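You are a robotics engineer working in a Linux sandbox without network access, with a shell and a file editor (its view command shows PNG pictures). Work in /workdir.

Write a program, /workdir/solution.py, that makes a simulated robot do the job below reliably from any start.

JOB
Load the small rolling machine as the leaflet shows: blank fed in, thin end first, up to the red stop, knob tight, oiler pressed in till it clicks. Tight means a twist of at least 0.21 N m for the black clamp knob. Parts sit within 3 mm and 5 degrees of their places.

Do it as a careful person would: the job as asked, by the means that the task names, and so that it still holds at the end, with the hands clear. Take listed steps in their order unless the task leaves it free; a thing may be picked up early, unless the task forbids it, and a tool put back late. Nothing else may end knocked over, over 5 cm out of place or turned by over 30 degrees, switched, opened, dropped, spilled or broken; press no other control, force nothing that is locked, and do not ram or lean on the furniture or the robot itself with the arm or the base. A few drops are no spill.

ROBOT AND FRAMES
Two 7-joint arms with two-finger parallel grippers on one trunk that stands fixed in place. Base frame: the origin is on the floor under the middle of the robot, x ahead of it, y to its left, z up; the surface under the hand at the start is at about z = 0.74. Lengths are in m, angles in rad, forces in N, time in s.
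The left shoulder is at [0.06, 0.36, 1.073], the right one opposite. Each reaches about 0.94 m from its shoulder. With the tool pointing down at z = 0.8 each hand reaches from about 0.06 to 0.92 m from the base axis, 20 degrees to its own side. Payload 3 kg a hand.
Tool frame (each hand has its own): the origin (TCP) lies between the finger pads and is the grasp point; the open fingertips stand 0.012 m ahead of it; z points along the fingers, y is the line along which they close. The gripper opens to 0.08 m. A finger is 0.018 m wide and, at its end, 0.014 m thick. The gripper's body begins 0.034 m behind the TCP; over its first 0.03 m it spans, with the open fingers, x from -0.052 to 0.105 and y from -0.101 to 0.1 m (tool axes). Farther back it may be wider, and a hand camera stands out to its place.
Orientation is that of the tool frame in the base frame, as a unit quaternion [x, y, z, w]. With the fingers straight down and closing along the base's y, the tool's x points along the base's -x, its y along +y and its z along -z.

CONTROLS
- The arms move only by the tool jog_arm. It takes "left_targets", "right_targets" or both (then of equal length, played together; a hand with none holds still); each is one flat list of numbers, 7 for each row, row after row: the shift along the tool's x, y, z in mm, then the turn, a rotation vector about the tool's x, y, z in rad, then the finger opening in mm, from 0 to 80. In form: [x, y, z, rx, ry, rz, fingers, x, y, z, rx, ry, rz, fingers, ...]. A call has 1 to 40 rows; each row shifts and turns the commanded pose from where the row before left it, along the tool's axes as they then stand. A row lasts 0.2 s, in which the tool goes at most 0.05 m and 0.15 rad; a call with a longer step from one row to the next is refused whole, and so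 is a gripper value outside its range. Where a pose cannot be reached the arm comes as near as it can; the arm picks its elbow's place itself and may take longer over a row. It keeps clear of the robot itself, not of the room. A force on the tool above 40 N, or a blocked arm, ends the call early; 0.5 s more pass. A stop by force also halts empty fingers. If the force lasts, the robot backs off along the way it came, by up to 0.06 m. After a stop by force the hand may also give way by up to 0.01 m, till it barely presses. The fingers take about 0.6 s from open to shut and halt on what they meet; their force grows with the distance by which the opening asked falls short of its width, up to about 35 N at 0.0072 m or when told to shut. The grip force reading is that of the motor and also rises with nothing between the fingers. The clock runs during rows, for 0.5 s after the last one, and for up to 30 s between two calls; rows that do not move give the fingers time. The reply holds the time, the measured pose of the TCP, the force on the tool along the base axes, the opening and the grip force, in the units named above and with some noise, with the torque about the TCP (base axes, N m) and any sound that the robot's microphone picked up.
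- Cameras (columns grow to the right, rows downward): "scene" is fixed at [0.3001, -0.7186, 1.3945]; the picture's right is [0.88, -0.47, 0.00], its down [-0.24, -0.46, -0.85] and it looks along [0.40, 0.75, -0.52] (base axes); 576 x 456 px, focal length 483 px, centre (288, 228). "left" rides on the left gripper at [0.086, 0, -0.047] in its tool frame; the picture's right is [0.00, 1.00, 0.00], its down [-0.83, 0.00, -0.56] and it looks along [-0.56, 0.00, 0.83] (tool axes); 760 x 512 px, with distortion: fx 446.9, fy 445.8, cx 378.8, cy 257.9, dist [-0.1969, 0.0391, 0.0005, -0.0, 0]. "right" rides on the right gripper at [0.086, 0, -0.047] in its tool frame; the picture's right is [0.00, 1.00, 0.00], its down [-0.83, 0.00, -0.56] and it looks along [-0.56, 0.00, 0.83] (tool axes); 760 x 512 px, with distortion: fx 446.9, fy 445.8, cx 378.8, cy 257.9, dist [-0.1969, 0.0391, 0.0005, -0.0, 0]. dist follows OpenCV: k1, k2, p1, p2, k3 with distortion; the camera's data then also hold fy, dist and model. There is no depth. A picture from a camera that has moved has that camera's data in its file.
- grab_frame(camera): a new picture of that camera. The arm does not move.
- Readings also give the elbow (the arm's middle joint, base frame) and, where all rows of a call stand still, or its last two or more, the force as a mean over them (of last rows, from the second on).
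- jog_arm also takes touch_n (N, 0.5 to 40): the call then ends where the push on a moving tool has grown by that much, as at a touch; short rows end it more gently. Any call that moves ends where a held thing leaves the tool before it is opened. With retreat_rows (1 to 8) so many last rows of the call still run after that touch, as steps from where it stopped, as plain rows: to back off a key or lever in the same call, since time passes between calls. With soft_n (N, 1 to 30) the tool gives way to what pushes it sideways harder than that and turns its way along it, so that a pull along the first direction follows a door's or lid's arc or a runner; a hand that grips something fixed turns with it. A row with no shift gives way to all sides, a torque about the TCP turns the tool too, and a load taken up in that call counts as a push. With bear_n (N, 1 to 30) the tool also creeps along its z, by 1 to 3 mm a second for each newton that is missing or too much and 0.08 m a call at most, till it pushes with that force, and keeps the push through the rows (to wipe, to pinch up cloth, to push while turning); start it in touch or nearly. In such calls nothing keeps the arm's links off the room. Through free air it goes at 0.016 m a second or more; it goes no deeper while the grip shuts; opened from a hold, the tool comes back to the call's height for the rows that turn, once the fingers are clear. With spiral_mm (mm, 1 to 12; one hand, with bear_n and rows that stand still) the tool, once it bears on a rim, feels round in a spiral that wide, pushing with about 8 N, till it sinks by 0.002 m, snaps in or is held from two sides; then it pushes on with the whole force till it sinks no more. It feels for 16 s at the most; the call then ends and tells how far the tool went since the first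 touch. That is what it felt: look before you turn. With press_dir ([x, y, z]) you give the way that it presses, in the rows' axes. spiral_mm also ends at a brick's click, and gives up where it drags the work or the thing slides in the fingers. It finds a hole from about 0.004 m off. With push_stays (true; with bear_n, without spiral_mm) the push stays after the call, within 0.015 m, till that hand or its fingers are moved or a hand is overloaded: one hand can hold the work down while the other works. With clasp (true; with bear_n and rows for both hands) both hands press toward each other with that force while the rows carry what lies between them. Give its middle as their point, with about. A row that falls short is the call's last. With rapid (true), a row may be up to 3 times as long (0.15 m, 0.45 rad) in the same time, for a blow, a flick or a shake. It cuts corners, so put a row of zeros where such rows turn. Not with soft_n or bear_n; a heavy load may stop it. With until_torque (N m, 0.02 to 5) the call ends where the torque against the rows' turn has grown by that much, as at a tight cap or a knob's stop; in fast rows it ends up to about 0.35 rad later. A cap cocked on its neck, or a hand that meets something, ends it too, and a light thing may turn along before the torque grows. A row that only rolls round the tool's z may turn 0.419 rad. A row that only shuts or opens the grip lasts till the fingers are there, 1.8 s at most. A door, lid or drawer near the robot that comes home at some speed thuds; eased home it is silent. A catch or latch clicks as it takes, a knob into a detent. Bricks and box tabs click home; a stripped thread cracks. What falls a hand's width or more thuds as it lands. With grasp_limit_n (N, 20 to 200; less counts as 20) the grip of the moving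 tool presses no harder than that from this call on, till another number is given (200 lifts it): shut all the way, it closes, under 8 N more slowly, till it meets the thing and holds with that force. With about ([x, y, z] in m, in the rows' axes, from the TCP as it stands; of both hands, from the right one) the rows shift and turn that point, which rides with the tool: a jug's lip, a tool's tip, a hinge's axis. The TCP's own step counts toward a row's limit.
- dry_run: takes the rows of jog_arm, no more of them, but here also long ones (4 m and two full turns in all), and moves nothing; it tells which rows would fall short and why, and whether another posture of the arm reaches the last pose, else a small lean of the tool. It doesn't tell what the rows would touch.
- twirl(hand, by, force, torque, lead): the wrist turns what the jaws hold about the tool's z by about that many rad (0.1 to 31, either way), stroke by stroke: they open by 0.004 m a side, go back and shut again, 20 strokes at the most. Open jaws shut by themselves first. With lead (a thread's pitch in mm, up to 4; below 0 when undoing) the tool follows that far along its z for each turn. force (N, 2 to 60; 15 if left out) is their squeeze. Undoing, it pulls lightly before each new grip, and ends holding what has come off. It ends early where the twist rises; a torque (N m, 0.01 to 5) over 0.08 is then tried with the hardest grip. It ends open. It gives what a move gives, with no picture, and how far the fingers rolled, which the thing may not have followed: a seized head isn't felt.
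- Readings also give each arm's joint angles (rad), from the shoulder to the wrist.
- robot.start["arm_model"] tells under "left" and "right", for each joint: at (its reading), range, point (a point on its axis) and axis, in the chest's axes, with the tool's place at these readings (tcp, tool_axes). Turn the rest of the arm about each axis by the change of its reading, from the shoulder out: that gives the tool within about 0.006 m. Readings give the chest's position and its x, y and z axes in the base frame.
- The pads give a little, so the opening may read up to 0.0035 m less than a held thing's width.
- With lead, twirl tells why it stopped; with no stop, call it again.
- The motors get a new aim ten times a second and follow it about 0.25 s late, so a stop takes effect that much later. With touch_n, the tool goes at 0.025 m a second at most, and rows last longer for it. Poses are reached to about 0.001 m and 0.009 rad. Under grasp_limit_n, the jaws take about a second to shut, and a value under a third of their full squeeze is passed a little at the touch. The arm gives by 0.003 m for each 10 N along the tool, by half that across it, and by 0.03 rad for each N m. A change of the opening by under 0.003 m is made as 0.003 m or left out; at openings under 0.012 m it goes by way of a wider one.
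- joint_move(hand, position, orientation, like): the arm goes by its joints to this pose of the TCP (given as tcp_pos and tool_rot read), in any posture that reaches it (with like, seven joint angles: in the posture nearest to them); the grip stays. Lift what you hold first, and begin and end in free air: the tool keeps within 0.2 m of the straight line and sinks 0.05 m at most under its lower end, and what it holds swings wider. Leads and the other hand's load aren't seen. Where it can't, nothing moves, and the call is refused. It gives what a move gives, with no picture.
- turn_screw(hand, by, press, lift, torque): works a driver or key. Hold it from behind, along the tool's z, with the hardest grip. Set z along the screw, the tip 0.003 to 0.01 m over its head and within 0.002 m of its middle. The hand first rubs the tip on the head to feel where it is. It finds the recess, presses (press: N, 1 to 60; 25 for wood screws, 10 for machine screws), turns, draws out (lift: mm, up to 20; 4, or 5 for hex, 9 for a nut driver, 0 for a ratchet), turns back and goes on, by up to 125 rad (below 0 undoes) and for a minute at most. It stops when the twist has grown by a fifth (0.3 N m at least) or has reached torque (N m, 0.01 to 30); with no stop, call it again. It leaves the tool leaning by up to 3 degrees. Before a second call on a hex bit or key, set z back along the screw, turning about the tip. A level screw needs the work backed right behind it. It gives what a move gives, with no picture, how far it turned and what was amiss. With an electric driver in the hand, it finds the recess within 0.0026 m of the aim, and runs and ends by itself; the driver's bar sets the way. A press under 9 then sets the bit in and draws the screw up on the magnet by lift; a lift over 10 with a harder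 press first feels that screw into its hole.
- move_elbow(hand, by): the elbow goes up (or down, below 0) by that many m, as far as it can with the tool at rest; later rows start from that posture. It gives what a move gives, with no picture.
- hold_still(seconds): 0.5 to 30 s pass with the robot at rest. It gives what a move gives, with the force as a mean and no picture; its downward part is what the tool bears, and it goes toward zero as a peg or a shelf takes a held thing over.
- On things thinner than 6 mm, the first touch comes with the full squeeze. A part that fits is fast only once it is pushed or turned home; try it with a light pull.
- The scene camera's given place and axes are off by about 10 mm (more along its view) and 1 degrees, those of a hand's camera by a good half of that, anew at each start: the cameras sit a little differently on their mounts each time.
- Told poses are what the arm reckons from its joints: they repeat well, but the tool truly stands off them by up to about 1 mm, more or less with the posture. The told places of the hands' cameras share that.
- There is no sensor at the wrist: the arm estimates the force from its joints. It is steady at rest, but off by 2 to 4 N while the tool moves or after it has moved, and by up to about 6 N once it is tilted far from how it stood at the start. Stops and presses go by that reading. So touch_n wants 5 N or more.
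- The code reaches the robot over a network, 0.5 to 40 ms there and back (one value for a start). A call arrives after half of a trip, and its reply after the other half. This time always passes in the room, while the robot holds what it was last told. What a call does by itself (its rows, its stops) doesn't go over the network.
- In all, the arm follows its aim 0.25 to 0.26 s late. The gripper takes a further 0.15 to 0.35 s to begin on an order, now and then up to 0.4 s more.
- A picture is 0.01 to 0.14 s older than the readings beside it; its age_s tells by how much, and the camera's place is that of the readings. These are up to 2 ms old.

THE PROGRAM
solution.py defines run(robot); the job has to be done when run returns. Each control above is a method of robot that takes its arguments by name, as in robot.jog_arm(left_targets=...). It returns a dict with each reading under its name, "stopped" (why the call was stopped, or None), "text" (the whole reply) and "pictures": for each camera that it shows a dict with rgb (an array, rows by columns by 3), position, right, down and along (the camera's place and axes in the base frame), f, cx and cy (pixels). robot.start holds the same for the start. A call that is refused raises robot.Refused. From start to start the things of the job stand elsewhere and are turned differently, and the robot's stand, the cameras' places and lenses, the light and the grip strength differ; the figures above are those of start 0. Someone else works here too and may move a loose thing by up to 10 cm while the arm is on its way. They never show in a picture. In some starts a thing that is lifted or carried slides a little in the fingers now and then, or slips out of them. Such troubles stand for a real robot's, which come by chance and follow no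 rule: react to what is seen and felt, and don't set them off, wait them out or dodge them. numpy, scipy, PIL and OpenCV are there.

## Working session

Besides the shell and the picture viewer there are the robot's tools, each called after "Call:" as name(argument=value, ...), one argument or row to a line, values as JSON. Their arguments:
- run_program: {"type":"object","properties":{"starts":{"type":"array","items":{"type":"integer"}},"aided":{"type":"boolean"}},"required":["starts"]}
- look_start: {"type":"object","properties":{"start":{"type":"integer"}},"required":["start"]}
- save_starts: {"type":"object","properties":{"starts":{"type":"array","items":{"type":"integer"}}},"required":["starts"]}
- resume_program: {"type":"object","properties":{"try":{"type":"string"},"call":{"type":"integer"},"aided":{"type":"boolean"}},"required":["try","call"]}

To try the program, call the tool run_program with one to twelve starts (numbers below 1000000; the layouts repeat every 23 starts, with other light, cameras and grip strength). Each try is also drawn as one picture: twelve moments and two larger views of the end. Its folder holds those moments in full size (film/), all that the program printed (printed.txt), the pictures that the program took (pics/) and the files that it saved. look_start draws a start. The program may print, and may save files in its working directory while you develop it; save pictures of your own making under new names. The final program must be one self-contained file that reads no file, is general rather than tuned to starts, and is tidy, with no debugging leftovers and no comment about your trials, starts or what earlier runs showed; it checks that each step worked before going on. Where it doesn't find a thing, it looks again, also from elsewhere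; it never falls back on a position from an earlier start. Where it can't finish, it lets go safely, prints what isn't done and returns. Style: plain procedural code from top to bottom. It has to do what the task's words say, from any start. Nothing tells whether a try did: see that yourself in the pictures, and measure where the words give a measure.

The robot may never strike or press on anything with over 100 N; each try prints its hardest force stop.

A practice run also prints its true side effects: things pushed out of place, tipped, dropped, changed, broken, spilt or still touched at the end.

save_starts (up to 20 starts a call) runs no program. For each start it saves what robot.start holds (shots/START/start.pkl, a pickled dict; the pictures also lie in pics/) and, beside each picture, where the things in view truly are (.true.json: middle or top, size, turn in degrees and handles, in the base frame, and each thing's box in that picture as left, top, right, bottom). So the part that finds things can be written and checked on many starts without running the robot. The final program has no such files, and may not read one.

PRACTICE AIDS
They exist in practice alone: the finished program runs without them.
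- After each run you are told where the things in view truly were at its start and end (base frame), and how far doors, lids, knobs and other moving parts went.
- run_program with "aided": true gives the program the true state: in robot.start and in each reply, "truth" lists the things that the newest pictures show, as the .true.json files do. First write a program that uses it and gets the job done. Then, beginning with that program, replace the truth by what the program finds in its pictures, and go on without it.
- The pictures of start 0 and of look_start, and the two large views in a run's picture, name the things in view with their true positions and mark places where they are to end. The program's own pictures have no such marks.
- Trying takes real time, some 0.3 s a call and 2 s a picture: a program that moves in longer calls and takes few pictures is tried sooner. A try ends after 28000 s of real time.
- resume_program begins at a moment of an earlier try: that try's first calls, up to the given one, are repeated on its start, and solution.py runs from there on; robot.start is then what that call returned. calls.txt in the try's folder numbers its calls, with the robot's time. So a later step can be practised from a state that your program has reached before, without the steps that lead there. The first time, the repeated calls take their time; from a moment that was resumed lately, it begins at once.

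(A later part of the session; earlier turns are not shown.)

```bash
cd /workdir && wc -l src/*.py && tools/lg 042_start60 "===== blank" 220 | head -150
```

```text
   204 src/10_geom.py
   120 src/20_models.py
   276 src/30_see.py
   150 src/40_room.py
   204 src/50_move.py
   251 src/60_find.py
   230 src/70_plan.py
   436 src/80_act.py
   260 src/85_steps.py
   194 src/90_job.py
  2325 total
 385.1 #182 ===== blank call 182
 385.1 #182 plan blank via None blank right direct 5.4 detour inf
 394.6 #184 again blank 0.85 [684.97 -166.86 765.35 0.03 -127.27 -127.26] [2.36 0.02]
 397.1 #186 again blank 0.97 [684.95 -167.13 765.57 0. 127.28 127.28] [0.35 0.03]
 401.0 #189 down None [-0.13 -0.33 0.29 0.22 0. 0.08] [-0.1 -0.6 -1.7]
 402.3 #190 grip 13.299999999999999 14 38.6 [-2. -0.5 -1.5]
 404.2 #192 in hand blank 0.96 0.95 [0. 0.01 -0.59 0. 0. 0.04] [-2.55 0.03 -0.49 0. 0.1 0.03]
 406.6 #193 ~ jog_arm stopped in row 5 (right hand): the held thing left the tool; the commanded pose is now the measured one []
 406.6 #193 TROUBLE the blank has slipped out of the fingers
 406.6 #193 ===== blank call 193
 420.7 #201 review oiler 0.59 [0.5 0.5]
 420.7 #201 review knob 0.64 [0.2 0.6]
 420.7 #201 find blank 0.57 329 [714.43 -156.19 747.14 0.01 127.27 127.27]
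 420.7 #201 push -0.9 [-0.5 0.87 0.] 15 inf
 420.7 #201 push -0.9 [-0.34 -0.94 0.] 15 inf
 420.7 #201 push -1.0 [-0.34 0.94 0.] 15 inf
 420.7 #201 push -1.1 [-0.17 -0.98 0.] 15 inf
 420.7 #201 push -1.1 [-0. -1. 0.] 15 inf
 420.7 #201 push -1.2 [-0.17 0.98 0.] 15 11.1
 420.7 #201 push -1.2 [0. 1. 0.] 15 inf
 420.7 #201 push -1.2 [0.17 -0.98 0.] 15 inf
 420.7 #201 push -1.4 [0.17 0.98 0.] 15 inf
 420.7 #201 push -1.4 [0.34 -0.94 0.] 15 inf
 420.7 #201 push -1.7 [0.34 0.94 0.] 15 inf
 420.7 #201 push -1.9 [0.5 -0.87 0.] 15 inf
 420.7 #201 push -2.2 [0.5 0.87 0.] 15 inf
 420.7 #201 push -2.5 [0.64 -0.77 0.] 15 2.2
 420.7 #201 push -2.5 [-0.17 0.98 0.] 30 11.2
 475.6 #214 review pusher 0.86 [0.3 0.1]
 475.6 #214 review oiler 0.61 [0.4 0.]
 475.6 #214 review knob 0.67 [0.2 0.4]
 475.6 #214 review guard 0.52 [1.5 0.6]
 475.6 #214 find blank 0.44 322 [720.09 -156.43 746.63 0.08 -127.25 -127.24]
 475.6 #214 push -0.1 [-0.77 -0.64 0.] 15 inf
 475.6 #214 push -0.2 [-0.77 0.64 0.] 15 inf
 475.6 #214 push -0.3 [-0.64 -0.77 0.] 15 inf
 475.6 #214 push -0.3 [-0.64 0.77 0.] 15 inf
 475.6 #214 push -0.4 [-0.5 -0.87 0.] 15 inf
 475.6 #214 push -0.5 [-0.5 0.87 0.] 15 inf
 475.6 #214 push -0.5 [-0.34 -0.94 0.] 15 inf
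 475.6 #214 push -0.6 [-0.34 0.94 0.] 15 inf
 475.6 #214 push -0.7 [-0.17 -0.98 0.] 15 inf
 475.6 #214 push -0.8 [-0.17 0.98 0.] 15 inf
 475.6 #214 push -1.0 [-0. -1. 0.] 15 inf
 475.6 #214 push -1.2 [0. 1. 0.] 15 inf
 475.6 #214 push -1.6 [0.17 -0.98 0.] 15 inf
 475.6 #214 push -2.0 [0.17 0.98 0.] 15 inf
 475.6 #214 push -2.0 [-0.34 0.94 0.] 30 inf
 475.6 #214 push -2.3 [-0.17 0.98 0.] 30 inf
 475.6 #214 push -2.3 [-0.34 -0.94 0.] 30 inf
 475.6 #214 push -2.4 [-0.17 -0.98 0.] 30 inf
 475.6 #214 push -2.5 [0.34 -0.94 0.] 15 inf
 475.6 #214 push -2.7 [-0. -1. 0.] 30 inf
 475.6 #214 push -2.9 [0.34 0.94 0.] 15 inf
 475.6 #214 push -3.0 [0. 1. 0.] 30 inf
 475.6 #214 push -3.5 [0.5 -0.87 0.] 15 inf
 475.6 #214 push -3.9 [0.17 -0.98 0.] 30 inf
 475.6 #214 push -4.1 [0.5 0.87 0.] 15 inf
 475.6 #214 push -4.7 [0.64 -0.77 0.] 15 1.5
 534.0 #227 review pusher 0.87 [0.4 0.1]
 534.0 #227 review oiler 0.61 [0.5 0.2]
 534.0 #227 review knob 0.68 [0.2 0.7]
 534.0 #227 find blank 0.40 212 [727.42 -158.09 748.92 0.27 127.16 127.16]
 534.0 #227 push 2.9 [-1. 0. 0.] 15 inf
 534.0 #227 push 2.9 [-0.98 0.17 0.] 15 inf
 534.0 #227 push 2.8 [-0.94 0.34 0.] 15 inf
 534.0 #227 push 2.8 [-0.98 -0.17 0.] 15 inf
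 534.0 #227 push 2.8 [-0.87 0.5 0.] 15 inf
 534.0 #227 push 2.7 [-0.94 -0.34 0.] 15 inf
 534.0 #227 push 2.6 [-0.87 -0.5 0.] 15 inf
 534.0 #227 push 2.5 [-0.77 0.64 0.] 15 inf
 534.0 #227 push 2.4 [-0.77 -0.64 0.] 15 inf
 534.0 #227 push 2.3 [-0.64 0.77 0.] 15 inf
 534.0 #227 push 2.1 [-0.64 -0.77 0.] 15 inf
 534.0 #227 push 1.8 [-0.5 0.87 0.] 15 inf
 534.0 #227 push 1.8 [-0.5 -0.87 0.] 15 inf
 534.0 #227 push 1.4 [-0.64 0.77 0.] 30 inf
 534.0 #227 push 1.2 [-0.34 -0.94 0.] 15 inf
 534.0 #227 push 1.1 [-0.34 0.94 0.] 15 inf
 534.0 #227 push 1.0 [-0.5 0.87 0.] 30 inf
 534.0 #227 push 1.0 [-0.64 -0.77 0.] 30 inf
 534.0 #227 push 0.7 [-0.5 -0.87 0.] 30 inf
 534.0 #227 push 0.6 [-0.34 0.94 0.] 30 inf
 534.0 #227 push 0.5 [-0.34 -0.94 0.] 30 inf
 534.0 #227 push 0.3 [-0.17 -0.98 0.] 15 inf
 534.0 #227 push 0.0 [-0.17 0.98 0.] 15 inf
 534.0 #227 push -0.3 [-0.17 -0.98 0.] 30 inf
 534.0 #227 push -0.6 [-0.17 0.98 0.] 30 inf
 534.0 #227 push -0.8 [-0. -1. 0.] 15 12.5
 534.0 #227 push -1.3 [0. 1. 0.] 15 inf
 534.0 #227 push -2.1 [-0. -1. 0.] 30 12.5
 534.0 #227 push -2.2 [0.17 -0.98 0.] 15 inf
 534.0 #227 push -2.9 [0.17 0.98 0.] 15 inf
 534.0 #227 push -3.1 [0. 1. 0.] 30 inf
 534.0 #227 push -3.8 [0.34 -0.94 0.] 15 inf
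 534.0 #227 push -4.7 [0.34 0.94 0.] 15 inf
 534.0 #227 push -4.8 [0.17 -0.98 0.] 30 inf
 534.0 #227 push -5.6 [0.5 -0.87 0.] 15 inf
 534.0 #227 push -6.7 [0.5 0.87 0.] 15 inf
 534.0 #227 push -6.8 [0.17 0.98 0.] 30 inf
 534.0 #227 push -7.2 [0.64 -0.77 0.] 15 1.9
 592.9 #240 review pusher 0.86 [0.3 0.1]
 592.9 #240 review oiler 0.58 [0.4 0.]
 592.9 #240 review knob 0.66 [0.1 0.5]
 592.9 #240 review guard 0.55 [1.4 0.5]
 592.9 #240 find blank 0.52 431 [734.69 -163.4 746.9 0.57 127.02 127.02]
 592.9 #240 push 7.1 [-0.87 0.5 0.] 30 inf
 592.9 #240 push 7.0 [-1. 0. 0.] 15 inf
 592.9 #240 push 7.0 [-0.98 0.17 0.] 15 inf
 592.9 #240 push 6.9 [-0.94 0.34 0.] 15 inf
 592.9 #240 push 6.9 [-0.98 -0.17 0.] 15 inf
 592.9 #240 push 6.8 [-0.77 0.64 0.] 30 inf
 592.9 #240 push 6.7 [-0.94 -0.34 0.] 15 inf
 592.9 #240 push 6.6 [-0.87 0.5 0.] 15 inf
 592.9 #240 push 6.4 [-0.64 0.77 0.] 30 inf
 592.9 #240 push 6.3 [-0.87 -0.5 0.] 30 inf
 592.9 #240 push 6.3 [-0.87 -0.5 0.] 15 inf
 592.9 #240 push 6.1 [-0.77 0.64 0.] 15 inf
 592.9 #240 push 5.8 [-0.77 -0.64 0.] 30 inf
 592.9 #240 push 5.8 [-0.77 -0.64 0.] 15 inf
 592.9 #240 push 5.6 [-0.5 0.87 0.] 30 inf
 592.9 #240 push 5.5 [-0.64 -0.77 0.] 30 inf
 592.9 #240 push 5.3 [-0.64 0.77 0.] 15 inf
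 592.9 #240 push 5.0 [-0.64 -0.77 0.] 15 inf
 592.9 #240 push 4.9 [-0.5 -0.87 0.] 30 inf
 592.9 #240 push 4.2 [-0.5 0.87 0.] 15 inf
 592.9 #240 push 4.1 [-0.5 -0.87 0.] 15 inf
 592.9 #240 push 4.0 [-0.34 0.94 0.] 30 inf
 592.9 #240 push 3.7 [-0.34 -0.94 0.] 30 inf
 592.9 #240 push 2.8 [-0.34 -0.94 0.] 15 inf
 592.9 #240 push 2.7 [-0.34 0.94 0.] 15 inf
 592.9 #240 push 1.5 [-0.17 -0.98 0.] 30 inf
 592.9 #240 push 1.3 [-0.17 -0.98 0.] 15 inf
 592.9 #240 push 1.0 [-0.17 0.98 0.] 30 inf
 592.9 #240 push 0.9 [-0.17 0.98 0.] 15 10.2
 592.9 #240 push -0.6 [-0. -1. 0.] 15 inf
 592.9 #240 push -1.3 [0. 1. 0.] 15 inf
 592.9 #240 push -1.5 [-0. -1. 0.] 30 inf
 592.9 #240 push -2.4 [0.17 -0.98 0.] 15 3.8
 592.9 #240 push -3.2 [0. 1. 0.] 30 inf
 592.9 #240 push -3.5 [0.17 0.98 0.] 15 inf
 650.0 #253 review pusher 0.87 [0.5 0.1]
 650.0 #253 review oiler 0.61 [0.3 0.3]
 650.0 #253 review knob 0.66 [0.3 0.8]
 650.0 #253 review guard 0.56 [1.5 0.5]
 650.0 #253 find blank 0.48 245 [737.94 -158.52 750.74 82.72 23.58 -29.65]
 650.0 #253 push -0.6 [0. 1. 0.] 15 5.5
 650.0 #253 push -0.6 [-0.17 0.98 0.] 15 inf
 650.0 #253 push -0.6 [-0.34 0.94 0.] 15 inf
 650.0 #253 push -0.6 [-0.5 0.87 0.] 15 inf
```

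```bash
cd /workdir && cat src/10_geom.py src/20_models.py
```

```text
from itertools import product

import cv2
import numpy as np
from scipy import ndimage
from scipy.spatial import ConvexHull
from scipy.spatial.transform import Rotation

# ---------------------------------------------------------------- poses (4 x 4, lengths in mm)

EX, EY, EZ = np.eye(3)


def unit(v):
    return np.asarray(v, float) / np.linalg.norm(v)


def frame(place=(0, 0, 0), axes=np.eye(3)):
    pose = np.eye(4)
    pose[:3, :3], pose[:3, 3] = axes, place
    return pose


def shift(x, y, z):
    return frame((x, y, z))


def rot(vector):
    return cv2.Rodrigues(np.asarray(vector, float).copy())[0]


def rotvec(axes):
    return Rotation.from_matrix(axes[:3, :3]).as_rotvec()


def turn(axis, degrees):
    return frame(axes=rot(unit(axis) * np.radians(degrees)))


def inv(pose):
    return frame(-pose[:3, :3].T @ pose[:3, 3], pose[:3, :3].T)


def carry(pose, points):
    return np.asarray(points, float) @ pose[:3, :3].T + pose[:3, 3]


def nudged(pose, step):
    """The pose after a shift and a turn (six numbers) in its own axes."""
    return pose @ frame(step[:3], rot(step[3:]))


def raised(pose, by):
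    return shift(0, 0, by) @ pose


def spun(pose, centre, angles):
    """The pose turned by each of these angles about the vertical through the centre."""
    return np.array([frame(centre) @ turn(EZ, angle) @ frame(-centre) @ pose for angle in angles])


def angle_between(a, b):
    return np.degrees(np.arccos(np.clip(unit(a) @ unit(b), -1, 1)))


def upright(pose, own_axis, direction):
    """The pose turned about its origin, by the least angle, till its own axis has that direction."""
    now = pose[:3, :3] @ own_axis
    axis = np.cross(now, direction)
    if np.linalg.norm(axis) < 1e-9:
        return pose.copy()
    return frame(pose[:3, 3], turn(axis, angle_between(now, direction))[:3, :3] @ pose[:3, :3])


# ---------------------------------------------------------------- shapes made of convex solids

def solid(corners, fitted=True):
    """A convex solid. The edges of a fitted one are looked for in the pictures."""
    corners = np.asarray(corners, float)
    hull = ConvexHull(corners)
    edges = []
    for i, triangle in enumerate(hull.simplices):
        for k, j in enumerate(hull.neighbors[i]):
            a, b = hull.equations[i, :3], hull.equations[j, :3]
            if fitted and j > i and a @ b < 0.99999:
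                edges.append((*corners[np.delete(triangle, k)], a, b))
    first = np.unique(hull.equations.round(4) + 0.0, axis=0, return_index=True)[1]
    return {"corners": corners, "planes": hull.equations[first], "edges": edges,
            "triangles": corners[hull.simplices], "middle": corners.mean(0), "clear": False, "dull": False,
            "radius": np.linalg.norm(corners - corners.mean(0), axis=1).max() + 2}


def dull(part):
    """A solid whose faces look alike, so that only its outline shows."""
    return {**part, "dull": True}


def block(x0, x1, y0, y1, z0, z1, fitted=True):
    return solid([(x, y, z) for x in (x0, x1) for y in (y0, y1) for z in (z0, z1)], fitted)


def prism(outline, y0, y1, fitted=True):
    """An outline in x and z, drawn out along y."""
    return solid([(x, y, z) for x, z in outline for y in (y0, y1)], fitted)


def ring(centre, axis, radius, count=24):
    u = unit(np.cross(axis, EX if abs(axis[0]) < 0.9 else EY))
    angles = np.arange(count) * 2 * np.pi / count
    return centre + radius * (np.outer(np.cos(angles), u) + np.outer(np.sin(angles), np.cross(axis, u)))


def lathe(origin, axis, profile, fitted=True, count=24):
    """A turned solid; the profile lists (distance along the axis, radius)."""
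    return solid(np.vstack([ring(np.add(origin, axis * s), axis, r, count) for s, r in profile]), fitted)


def vee(x, half, notch, apex, y0, y1, z0, z1, fitted=True):
    """The two halves of a block with a V notch along y."""
    return [prism([(x, z0), (x + s * half, z0), (x + s * half, z1), (x + s * notch, z1), (x, apex)], y0, y1, fitted)
            for s in (-1, 1)]


def mark(points, normal):
    """A closed line on a face: the rim of a pocket, a hole or a screw head."""
    points = np.asarray(points, float)
    return [(a, b, normal, normal) for a, b in zip(points, np.roll(points, -1, 0))]


def pocket(x, y, z, dx, dy):
    return mark([(x + a * dx / 2, y + b * dy / 2, z) for a, b in ((-1, -1), (1, -1), (1, 1), (-1, 1))], EZ)


def hole(centre, axis, radius):
    return mark(ring(np.array(centre, float), axis, radius, 16), axis)


def depth_in(model, points):
    """How deep each point lies in the model's solids; below 0 outside them."""
    over = points @ model["planes"][:, :3].T + model["planes"][:, 3]
    return -np.maximum.reduceat(over, model["firsts"], axis=1).min(1)


def make_model(solids, marks=(), spacing=2.0):
    """Gathers solids into one rigid thing, with points spread along its edges and over its faces."""
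    model = {"solids": solids, "planes": np.vstack([s["planes"] for s in solids]),
             "firsts": np.cumsum([0] + [len(s["planes"]) for s in solids[:-1]]),
             "corners": np.vstack([s["corners"] for s in solids]), "slack": 0.4}
    low, high = model["corners"].min(0), model["corners"].max(0)
    model["middle"], model["radius"] = (low + high) / 2, np.linalg.norm(high - low) / 2
    rows = [np.zeros((0, 13))]
    for source, edges in enumerate([s["edges"] for s in solids] + list(marks)):
        for a, b, n1, n2 in edges:
            count = max(1, round(np.linalg.norm(b - a) / spacing))
            at = a + np.outer((np.arange(count) + 0.5) / count, b - a)
            rows.append(np.hstack([at, np.tile([*unit(b - a), *n1, *n2, source], (count, 1))]))
    rows = np.vstack(rows)
    at, n1, n2 = rows[:, :3], rows[:, 6:9], rows[:, 9:12]
    cosine = (n1 * n2).sum(1, keepdims=True)
    bend = np.maximum(np.sqrt(np.maximum(1 - cosine ** 2, 0)), 1e-6)
    keep = depth_in(model, at) < 0.2
    for a, b in ((n1, n2), (n2, n1)):
        beyond = at + 0.4 * (b - a * cosine) / bend
        flush = (depth_in(model, beyond - 0.05 * a) > 0) & (depth_in(model, beyond + 0.05 * a) < 0)
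        keep &= ~flush | (bend[:, 0] < 0.01)
    rows = rows[keep]
    outline_only = np.isin(rows[:, 12], [i for i, part in enumerate(solids) if part["dull"]])
    model.update(at=rows[:, :3], way=rows[:, 3:6], n1=rows[:, 6:9], n2=rows[:, 9:12], source=rows[:, 12],
                 sharp=((cosine[:, 0] < 0.85) | (bend[:, 0] < 0.01))[keep] & ~outline_only)
    return model


def skin(solids, spacing):
    """Points spread over the faces of some solids."""
    points = []
    for a, b, c in np.vstack([s["triangles"] for s in solids]):
        n = int(np.ceil(max(np.linalg.norm(b - a), np.linalg.norm(c - a), np.linalg.norm(c - b)) / spacing * 1.5))
        u, v = np.nonzero(np.add.outer(np.arange(n + 1), np.arange(n + 1)) <= n)
        points.append(a + np.outer(u / n, b - a) + np.outer(v / n, c - a))
    points = np.vstack(points)
    return points[np.unique(np.round(points / spacing), axis=0, return_index=True)[1]]


def hidden_by(model, pose, points, eye):
    """Which points the model hides from the eye."""
    back = inv(pose)
    points, eye = carry(back, points), carry(back, eye)
    rays = points - eye
    length = np.linalg.norm(rays, axis=1)
    hidden = np.zeros(len(points), bool)
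    for part in model["solids"]:
        to_middle = part["middle"] - eye
        along = rays @ to_middle / length
        near = np.nonzero((to_middle @ to_middle - along ** 2 < part["radius"] ** 2) & ~hidden
                          & (along - part["radius"] < length))[0]
        if len(near) and not part["clear"]:
            rate = rays[near] @ part["planes"][:, :3].T
            rate[np.abs(rate) < 1e-9] = 1e-9
            meet = -(part["planes"][:, :3] @ eye + part["planes"][:, 3] + model["slack"]) / rate
            enter = np.where(rate < 0, meet, 0).max(1)
            hidden[near] = np.maximum(enter, 0) < np.where(rate > 0, meet, 1).min(1).clip(max=1)
    return hidden


# ---------------------------------------------------------------- the things of the job
# The machine's frame lies on the bench top; its y is the way in which the blank is fed.

AXIS_Z, FLOOR_Z = 70.0, 16.0          # heights of the feed axis and of all pockets' floors
RAIL_Z, PLATE_Z = 22.0, 28.0
REST_YS = (-102.0, -198.0)
STUD = np.array([23.0, -258.0, 92.0])
SOCKET = np.array([0.0, -7.0, 109.4])
STOP_Y, GUARD_Y, HOLDER_Y, PUSHER_X = 88.0, 44.0, -20.0, 11.0

MACHINE = make_model([
    block(-35, 48, -301, -22, 0, FLOOR_Z, False),
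    block(-33.5, 47.1, -300.1, -23, FLOOR_Z, RAIL_Z, False),
    block(-98, 98, -22, 210, 0, FLOOR_Z, False),
    block(-96, 96, -23.8, 115.8, FLOOR_Z, PLATE_Z),
    block(-90, 90, 118, 208, FLOOR_Z, 118, False),
    dull(block(-93.7, 93.2, 115, 209.3, 117.6, 122.6)),
    block(-26, 26, HOLDER_Y, 6.1, PLATE_Z, 100.2),
    lathe(SOCKET, EZ, [(-9.2, 8), (0, 8)]),
    lathe(STUD, EZ, [(-76, 3.9), (0, 3.9)]),
    *[lathe((x, 0, AXIS_Z), EY, profile, False, 12) for x in (-42, 42)
      for profile in ([(25, 37), (65, 37)], [(65, 10), (110, 10)], [(109, 19), (118, 19)], [(17, 16), (25, 16)])],
    dull(block(-122, -78, -370.3, -70, 0.4, 4)),
    *vee(-100, 17, 13, 16, -143, -127, 4, 29, False), *vee(-100, 17, 13, 16, -313, -297, 4, 29, False),
    dull(block(-181.1, -128.9, 16.2, 128.1, 0.4, 4)),
    lathe((-155, 38, 0), EZ, [(4, 10.6), (15.5, 10.6)]),
    *vee(-155, 22, 18, 8, 100, 123, 4, 26, False),
], [
    mark([(-33.5, -24, RAIL_Z), (-33.5, -300.1, RAIL_Z), (47.1, -300.1, RAIL_Z), (47.1, -24, RAIL_Z)], EZ)[:3],
    *[pocket(0, y, RAIL_Z, 40.8, 24.8) for y in REST_YS], pocket(PUSHER_X, STUD[1], RAIL_Z, 50.8, 36.8),
    pocket(0, STOP_Y, PLATE_Z, 20.8, 20.8), *[pocket(x, GUARD_Y, PLATE_Z, 5.9, 57.4) for x in (-86.5, 86.5)],
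    hole(SOCKET, EZ, 4.4), hole((0, HOLDER_Y, AXIS_Z), -EY, 14.5),
    *[hole((x, y, PLATE_Z + 0.3), EZ, 4.5) for x in (-84, 84) for y in (-10, 102)],
], 3.0)


# Each part's z is its axis or its upright; standing parts have their origin under the foot.
def turned(*profiles):
    return [lathe((0, 0, 0), EZ, profile) for profile in profiles]


def footed(outline, half, chamfer):
    """A prism along y whose foot is chamfered; the outline lists (x, z), and x = 0 is a cut through the part."""
    foot = [(x - np.sign(x) * chamfer, side * (half - chamfer), 0) for x, z in outline if z == 0 for side in (-1, 1)]
    return solid(foot + [(x, side * half, max(z, chamfer)) for x, z in outline for side in (-1, 1)])


def lobes(profile):
    """A grip with six lobes, as three pairs; the profile lists (height, mean radius)."""
    angles = np.array([-38, -30, -15, -7.5, 0, 7.5, 15, 30, 38])
    bulge = np.where(np.abs(angles) > 30, 0.85, 1 + 0.077 * np.cos(np.radians(6 * angles)))
    return [solid([turn(EZ, a + pair + side)[:3, 0] * radius * b + EZ * z
                   for z, radius in profile for a, b in zip(angles, bulge) for side in (0, 180)]) for pair in (0, 60, 120)]


MODELS = {
    "rest": make_model([footed([(0, 0), (s * 20, 0), (s * 20, 57), (s * 13.3, 57), (0, 43.9)], 11.95, 1.3) for s in (-1, 1)]),
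    "stop": make_model([footed([(-9.8, 0), (9.8, 0), (9.8, 88), (-9.8, 88)], 9.8, 2)]
                       + turned([(88, 9), (92, 13), (109.9, 13), (112, 11.1)])),
    "bush": make_model(turned([(-12, 16.9), (0, 16.9)], [(0, 13), (24.7, 13), (26.2, 11.5)]), [hole((0, 0, -12), -EZ, 11.5)]),
    "blank": make_model(turned([(-150, 6), (-149, 7.05), (126.1, 7.05), (130, 4.4)], [(130, 4.4), (149.1, 4.4), (150, 3.5)])),
    "pusher": make_model([footed([(-25.1, 0), (25.1, 0), (25.1, 68), (-25.1, 68)], 18.05, 1.3),
                          lathe((-11, 0, 54), EY, [(18, 7), (31.1, 7), (34.8, 5.1)])], [hole((12, 0, 68), EZ, 4.8)]),
    "knob": make_model(turned([(0, 8.9), (10, 8.9)]) + lobes([(10, 15.85), (20.8, 15.85), (24, 13.1)])),
    "oiler": make_model(turned([(0, 2.9), (0.8, 3.7), (9.1, 3.7)], [(9.1, 8), (14.2, 8)], [(14.2, 8), (17.1, 12), (20.2, 12)],
                               [(20.2, 11.85), (40.3, 11.85)], [(40.3, 12), (43.4, 12), (46, 4)])),
    "guard": make_model([dull(block(-89.4, 89.4, s * 24.2, s * 27.9, 102, 103.75)) for s in (-1, 1)]
                        + turned([(102, 6.9), (109, 6.9)], [(109, 6.9), (111.8, 11.9), (123.9, 11.9), (126, 10.1)])
                        + [{**dull(pane), "clear": True} for pane in (block(-89.2, -84.25, -27.45, 27.45, 0, 101.7),
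                                                                      block(84.25, 89.2, -27.45, 27.45, 0, 101.7),
                                                                      block(-89, 89, -27.4, 27.4, 97.5, 101.7, False))]),
}

# Each part's colour, with the solids that have it, and into how many like sectors it falls about its z.
PAINT = {"rest": ("green", [0, 1]), "stop": ("red", [0, 1]), "bush": ("gold", [0, 1]), "blank": ("grey", [0, 1]),
         "pusher": ("blue", [0]), "knob": ("black", [1, 2, 3]), "oiler": ("gold", [0, 1, 2, 3, 4]), "guard": ("gold", [0, 1, 3])}
SECTORS = {"rest": 2, "stop": 4, "bush": 36, "blank": 36, "pusher": 1, "knob": 6, "oiler": 36, "guard": 2}

# The ways in which each part can lie, as turns from its upright; the first is how it is laid out.
STANCES = {"rest": [(EX, 0), (EX, 90), (EY, 90), (EX, 180)], "stop": [(EX, 0), (EX, 88), (EX, 180)],
           "bush": [(EX, 99), (EX, 0), (EX, 180)], "blank": [(EX, 90)],
           "pusher": [(EX, 0), (EX, 90), (EY, 90), (EY, -90), (EX, 180), (EX, -65)],
           "knob": [(EX, 0), (EX, 180), (EX, 52), (EX, 90)], "oiler": [(EX, 90), (EX, 180)], "guard": [(EX, 0), (EX, 90)]}

# The ways in which it may be put down: those that are steady, and some from which it tips into a steady one.
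PUT_DOWN = {**STANCES, "pusher": STANCES["pusher"][:5], "oiler": STANCES["oiler"][:1],
            "bush": STANCES["bush"] + [(EX, 82)], "knob": STANCES["knob"] + [(EX, 102)]}

# Where each part belongs, in the machine's frame and in the leaflet's order.
PLACES = {"front rest": shift(0, REST_YS[0], FLOOR_Z), "rear rest": shift(0, REST_YS[1], FLOOR_Z),
          "stop": shift(0, STOP_Y, FLOOR_Z), "bush": shift(0, HOLDER_Y, AXIS_Z) @ turn(EX, -90),
          "blank": shift(0, STOP_Y - 160, AXIS_Z) @ turn(EX, -90), "pusher": shift(PUSHER_X, STUD[1], FLOOR_Z),
          "knob": shift(*STUD[:2], FLOOR_Z + 68), "oiler": shift(*(SOCKET - 9 * EZ)), "guard": shift(0, GUARD_Y, FLOOR_Z)}

LEAFLET = make_model([prism([(0, 0), (0, 3), (189, 265), (193, 265), (193, 0)], -210, 210)], spacing=5.0)

# The hand in the tool's frame, and one finger with its pad on the plane y = 0.
HAND = make_model([
    solid([(x * a, y * b, z) for a in (-1, 1) for b in (-1, 1)
           for x, y, z in ((17, 95, -34), (20, 101, -42), (21, 102, -100), (32, 32, -98), (16, 100, -126))], False),
    block(-52, -20, -17, 17, -83, -45, False),
    prism([(74, -56), (94, -44), (107, -66), (88, -80)], -14, 14, False),
    prism([(86, -58), (90, -70), (28, -100), (24, -88)], -6, 6, False),
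    lathe((0, 0, 0), EZ, [(-150, 48), (-106, 48)], False, 12),
    block(-30, 30, -90, 90, -152, -106, False),
])
FINGER = make_model([
    block(-9, 9, 0, 14, -6, 12, False),
    solid([(x * a, y, z) for a in (-1, 1)
           for x, y, z in ((9, 0, -6), (9, 14, 0), (10.5, 8, -22), (10.5, 26, -20), (10.5, 8, -34), (10.5, 26.5, -34))], False),
])
FINGER["slack"] = -1.5


# The sharp edges of each finger's black pad, on the side that the camera sees.
PAD_EDGES = [((8.65, 9.5, -4), (8.65, 9.5, 7)), ((-6, 7.8, -6.35), (6, 7.8, -6.35)),
             ((8.55, 3, 9.8), (8.55, 7, 9.8)), ((-8.8, 3, -5.6), (-8.8, 7, -5.6))]
PADS = [make_model([block(-1, 1, 4, 5, 0, 1, False)],
                   [[(*np.multiply(edge, (side, 1, 1)), *[unit((side, 0, -1))] * 2) for edge in PAD_EDGES]], 1.0)
        for side in (1, -1)]
```

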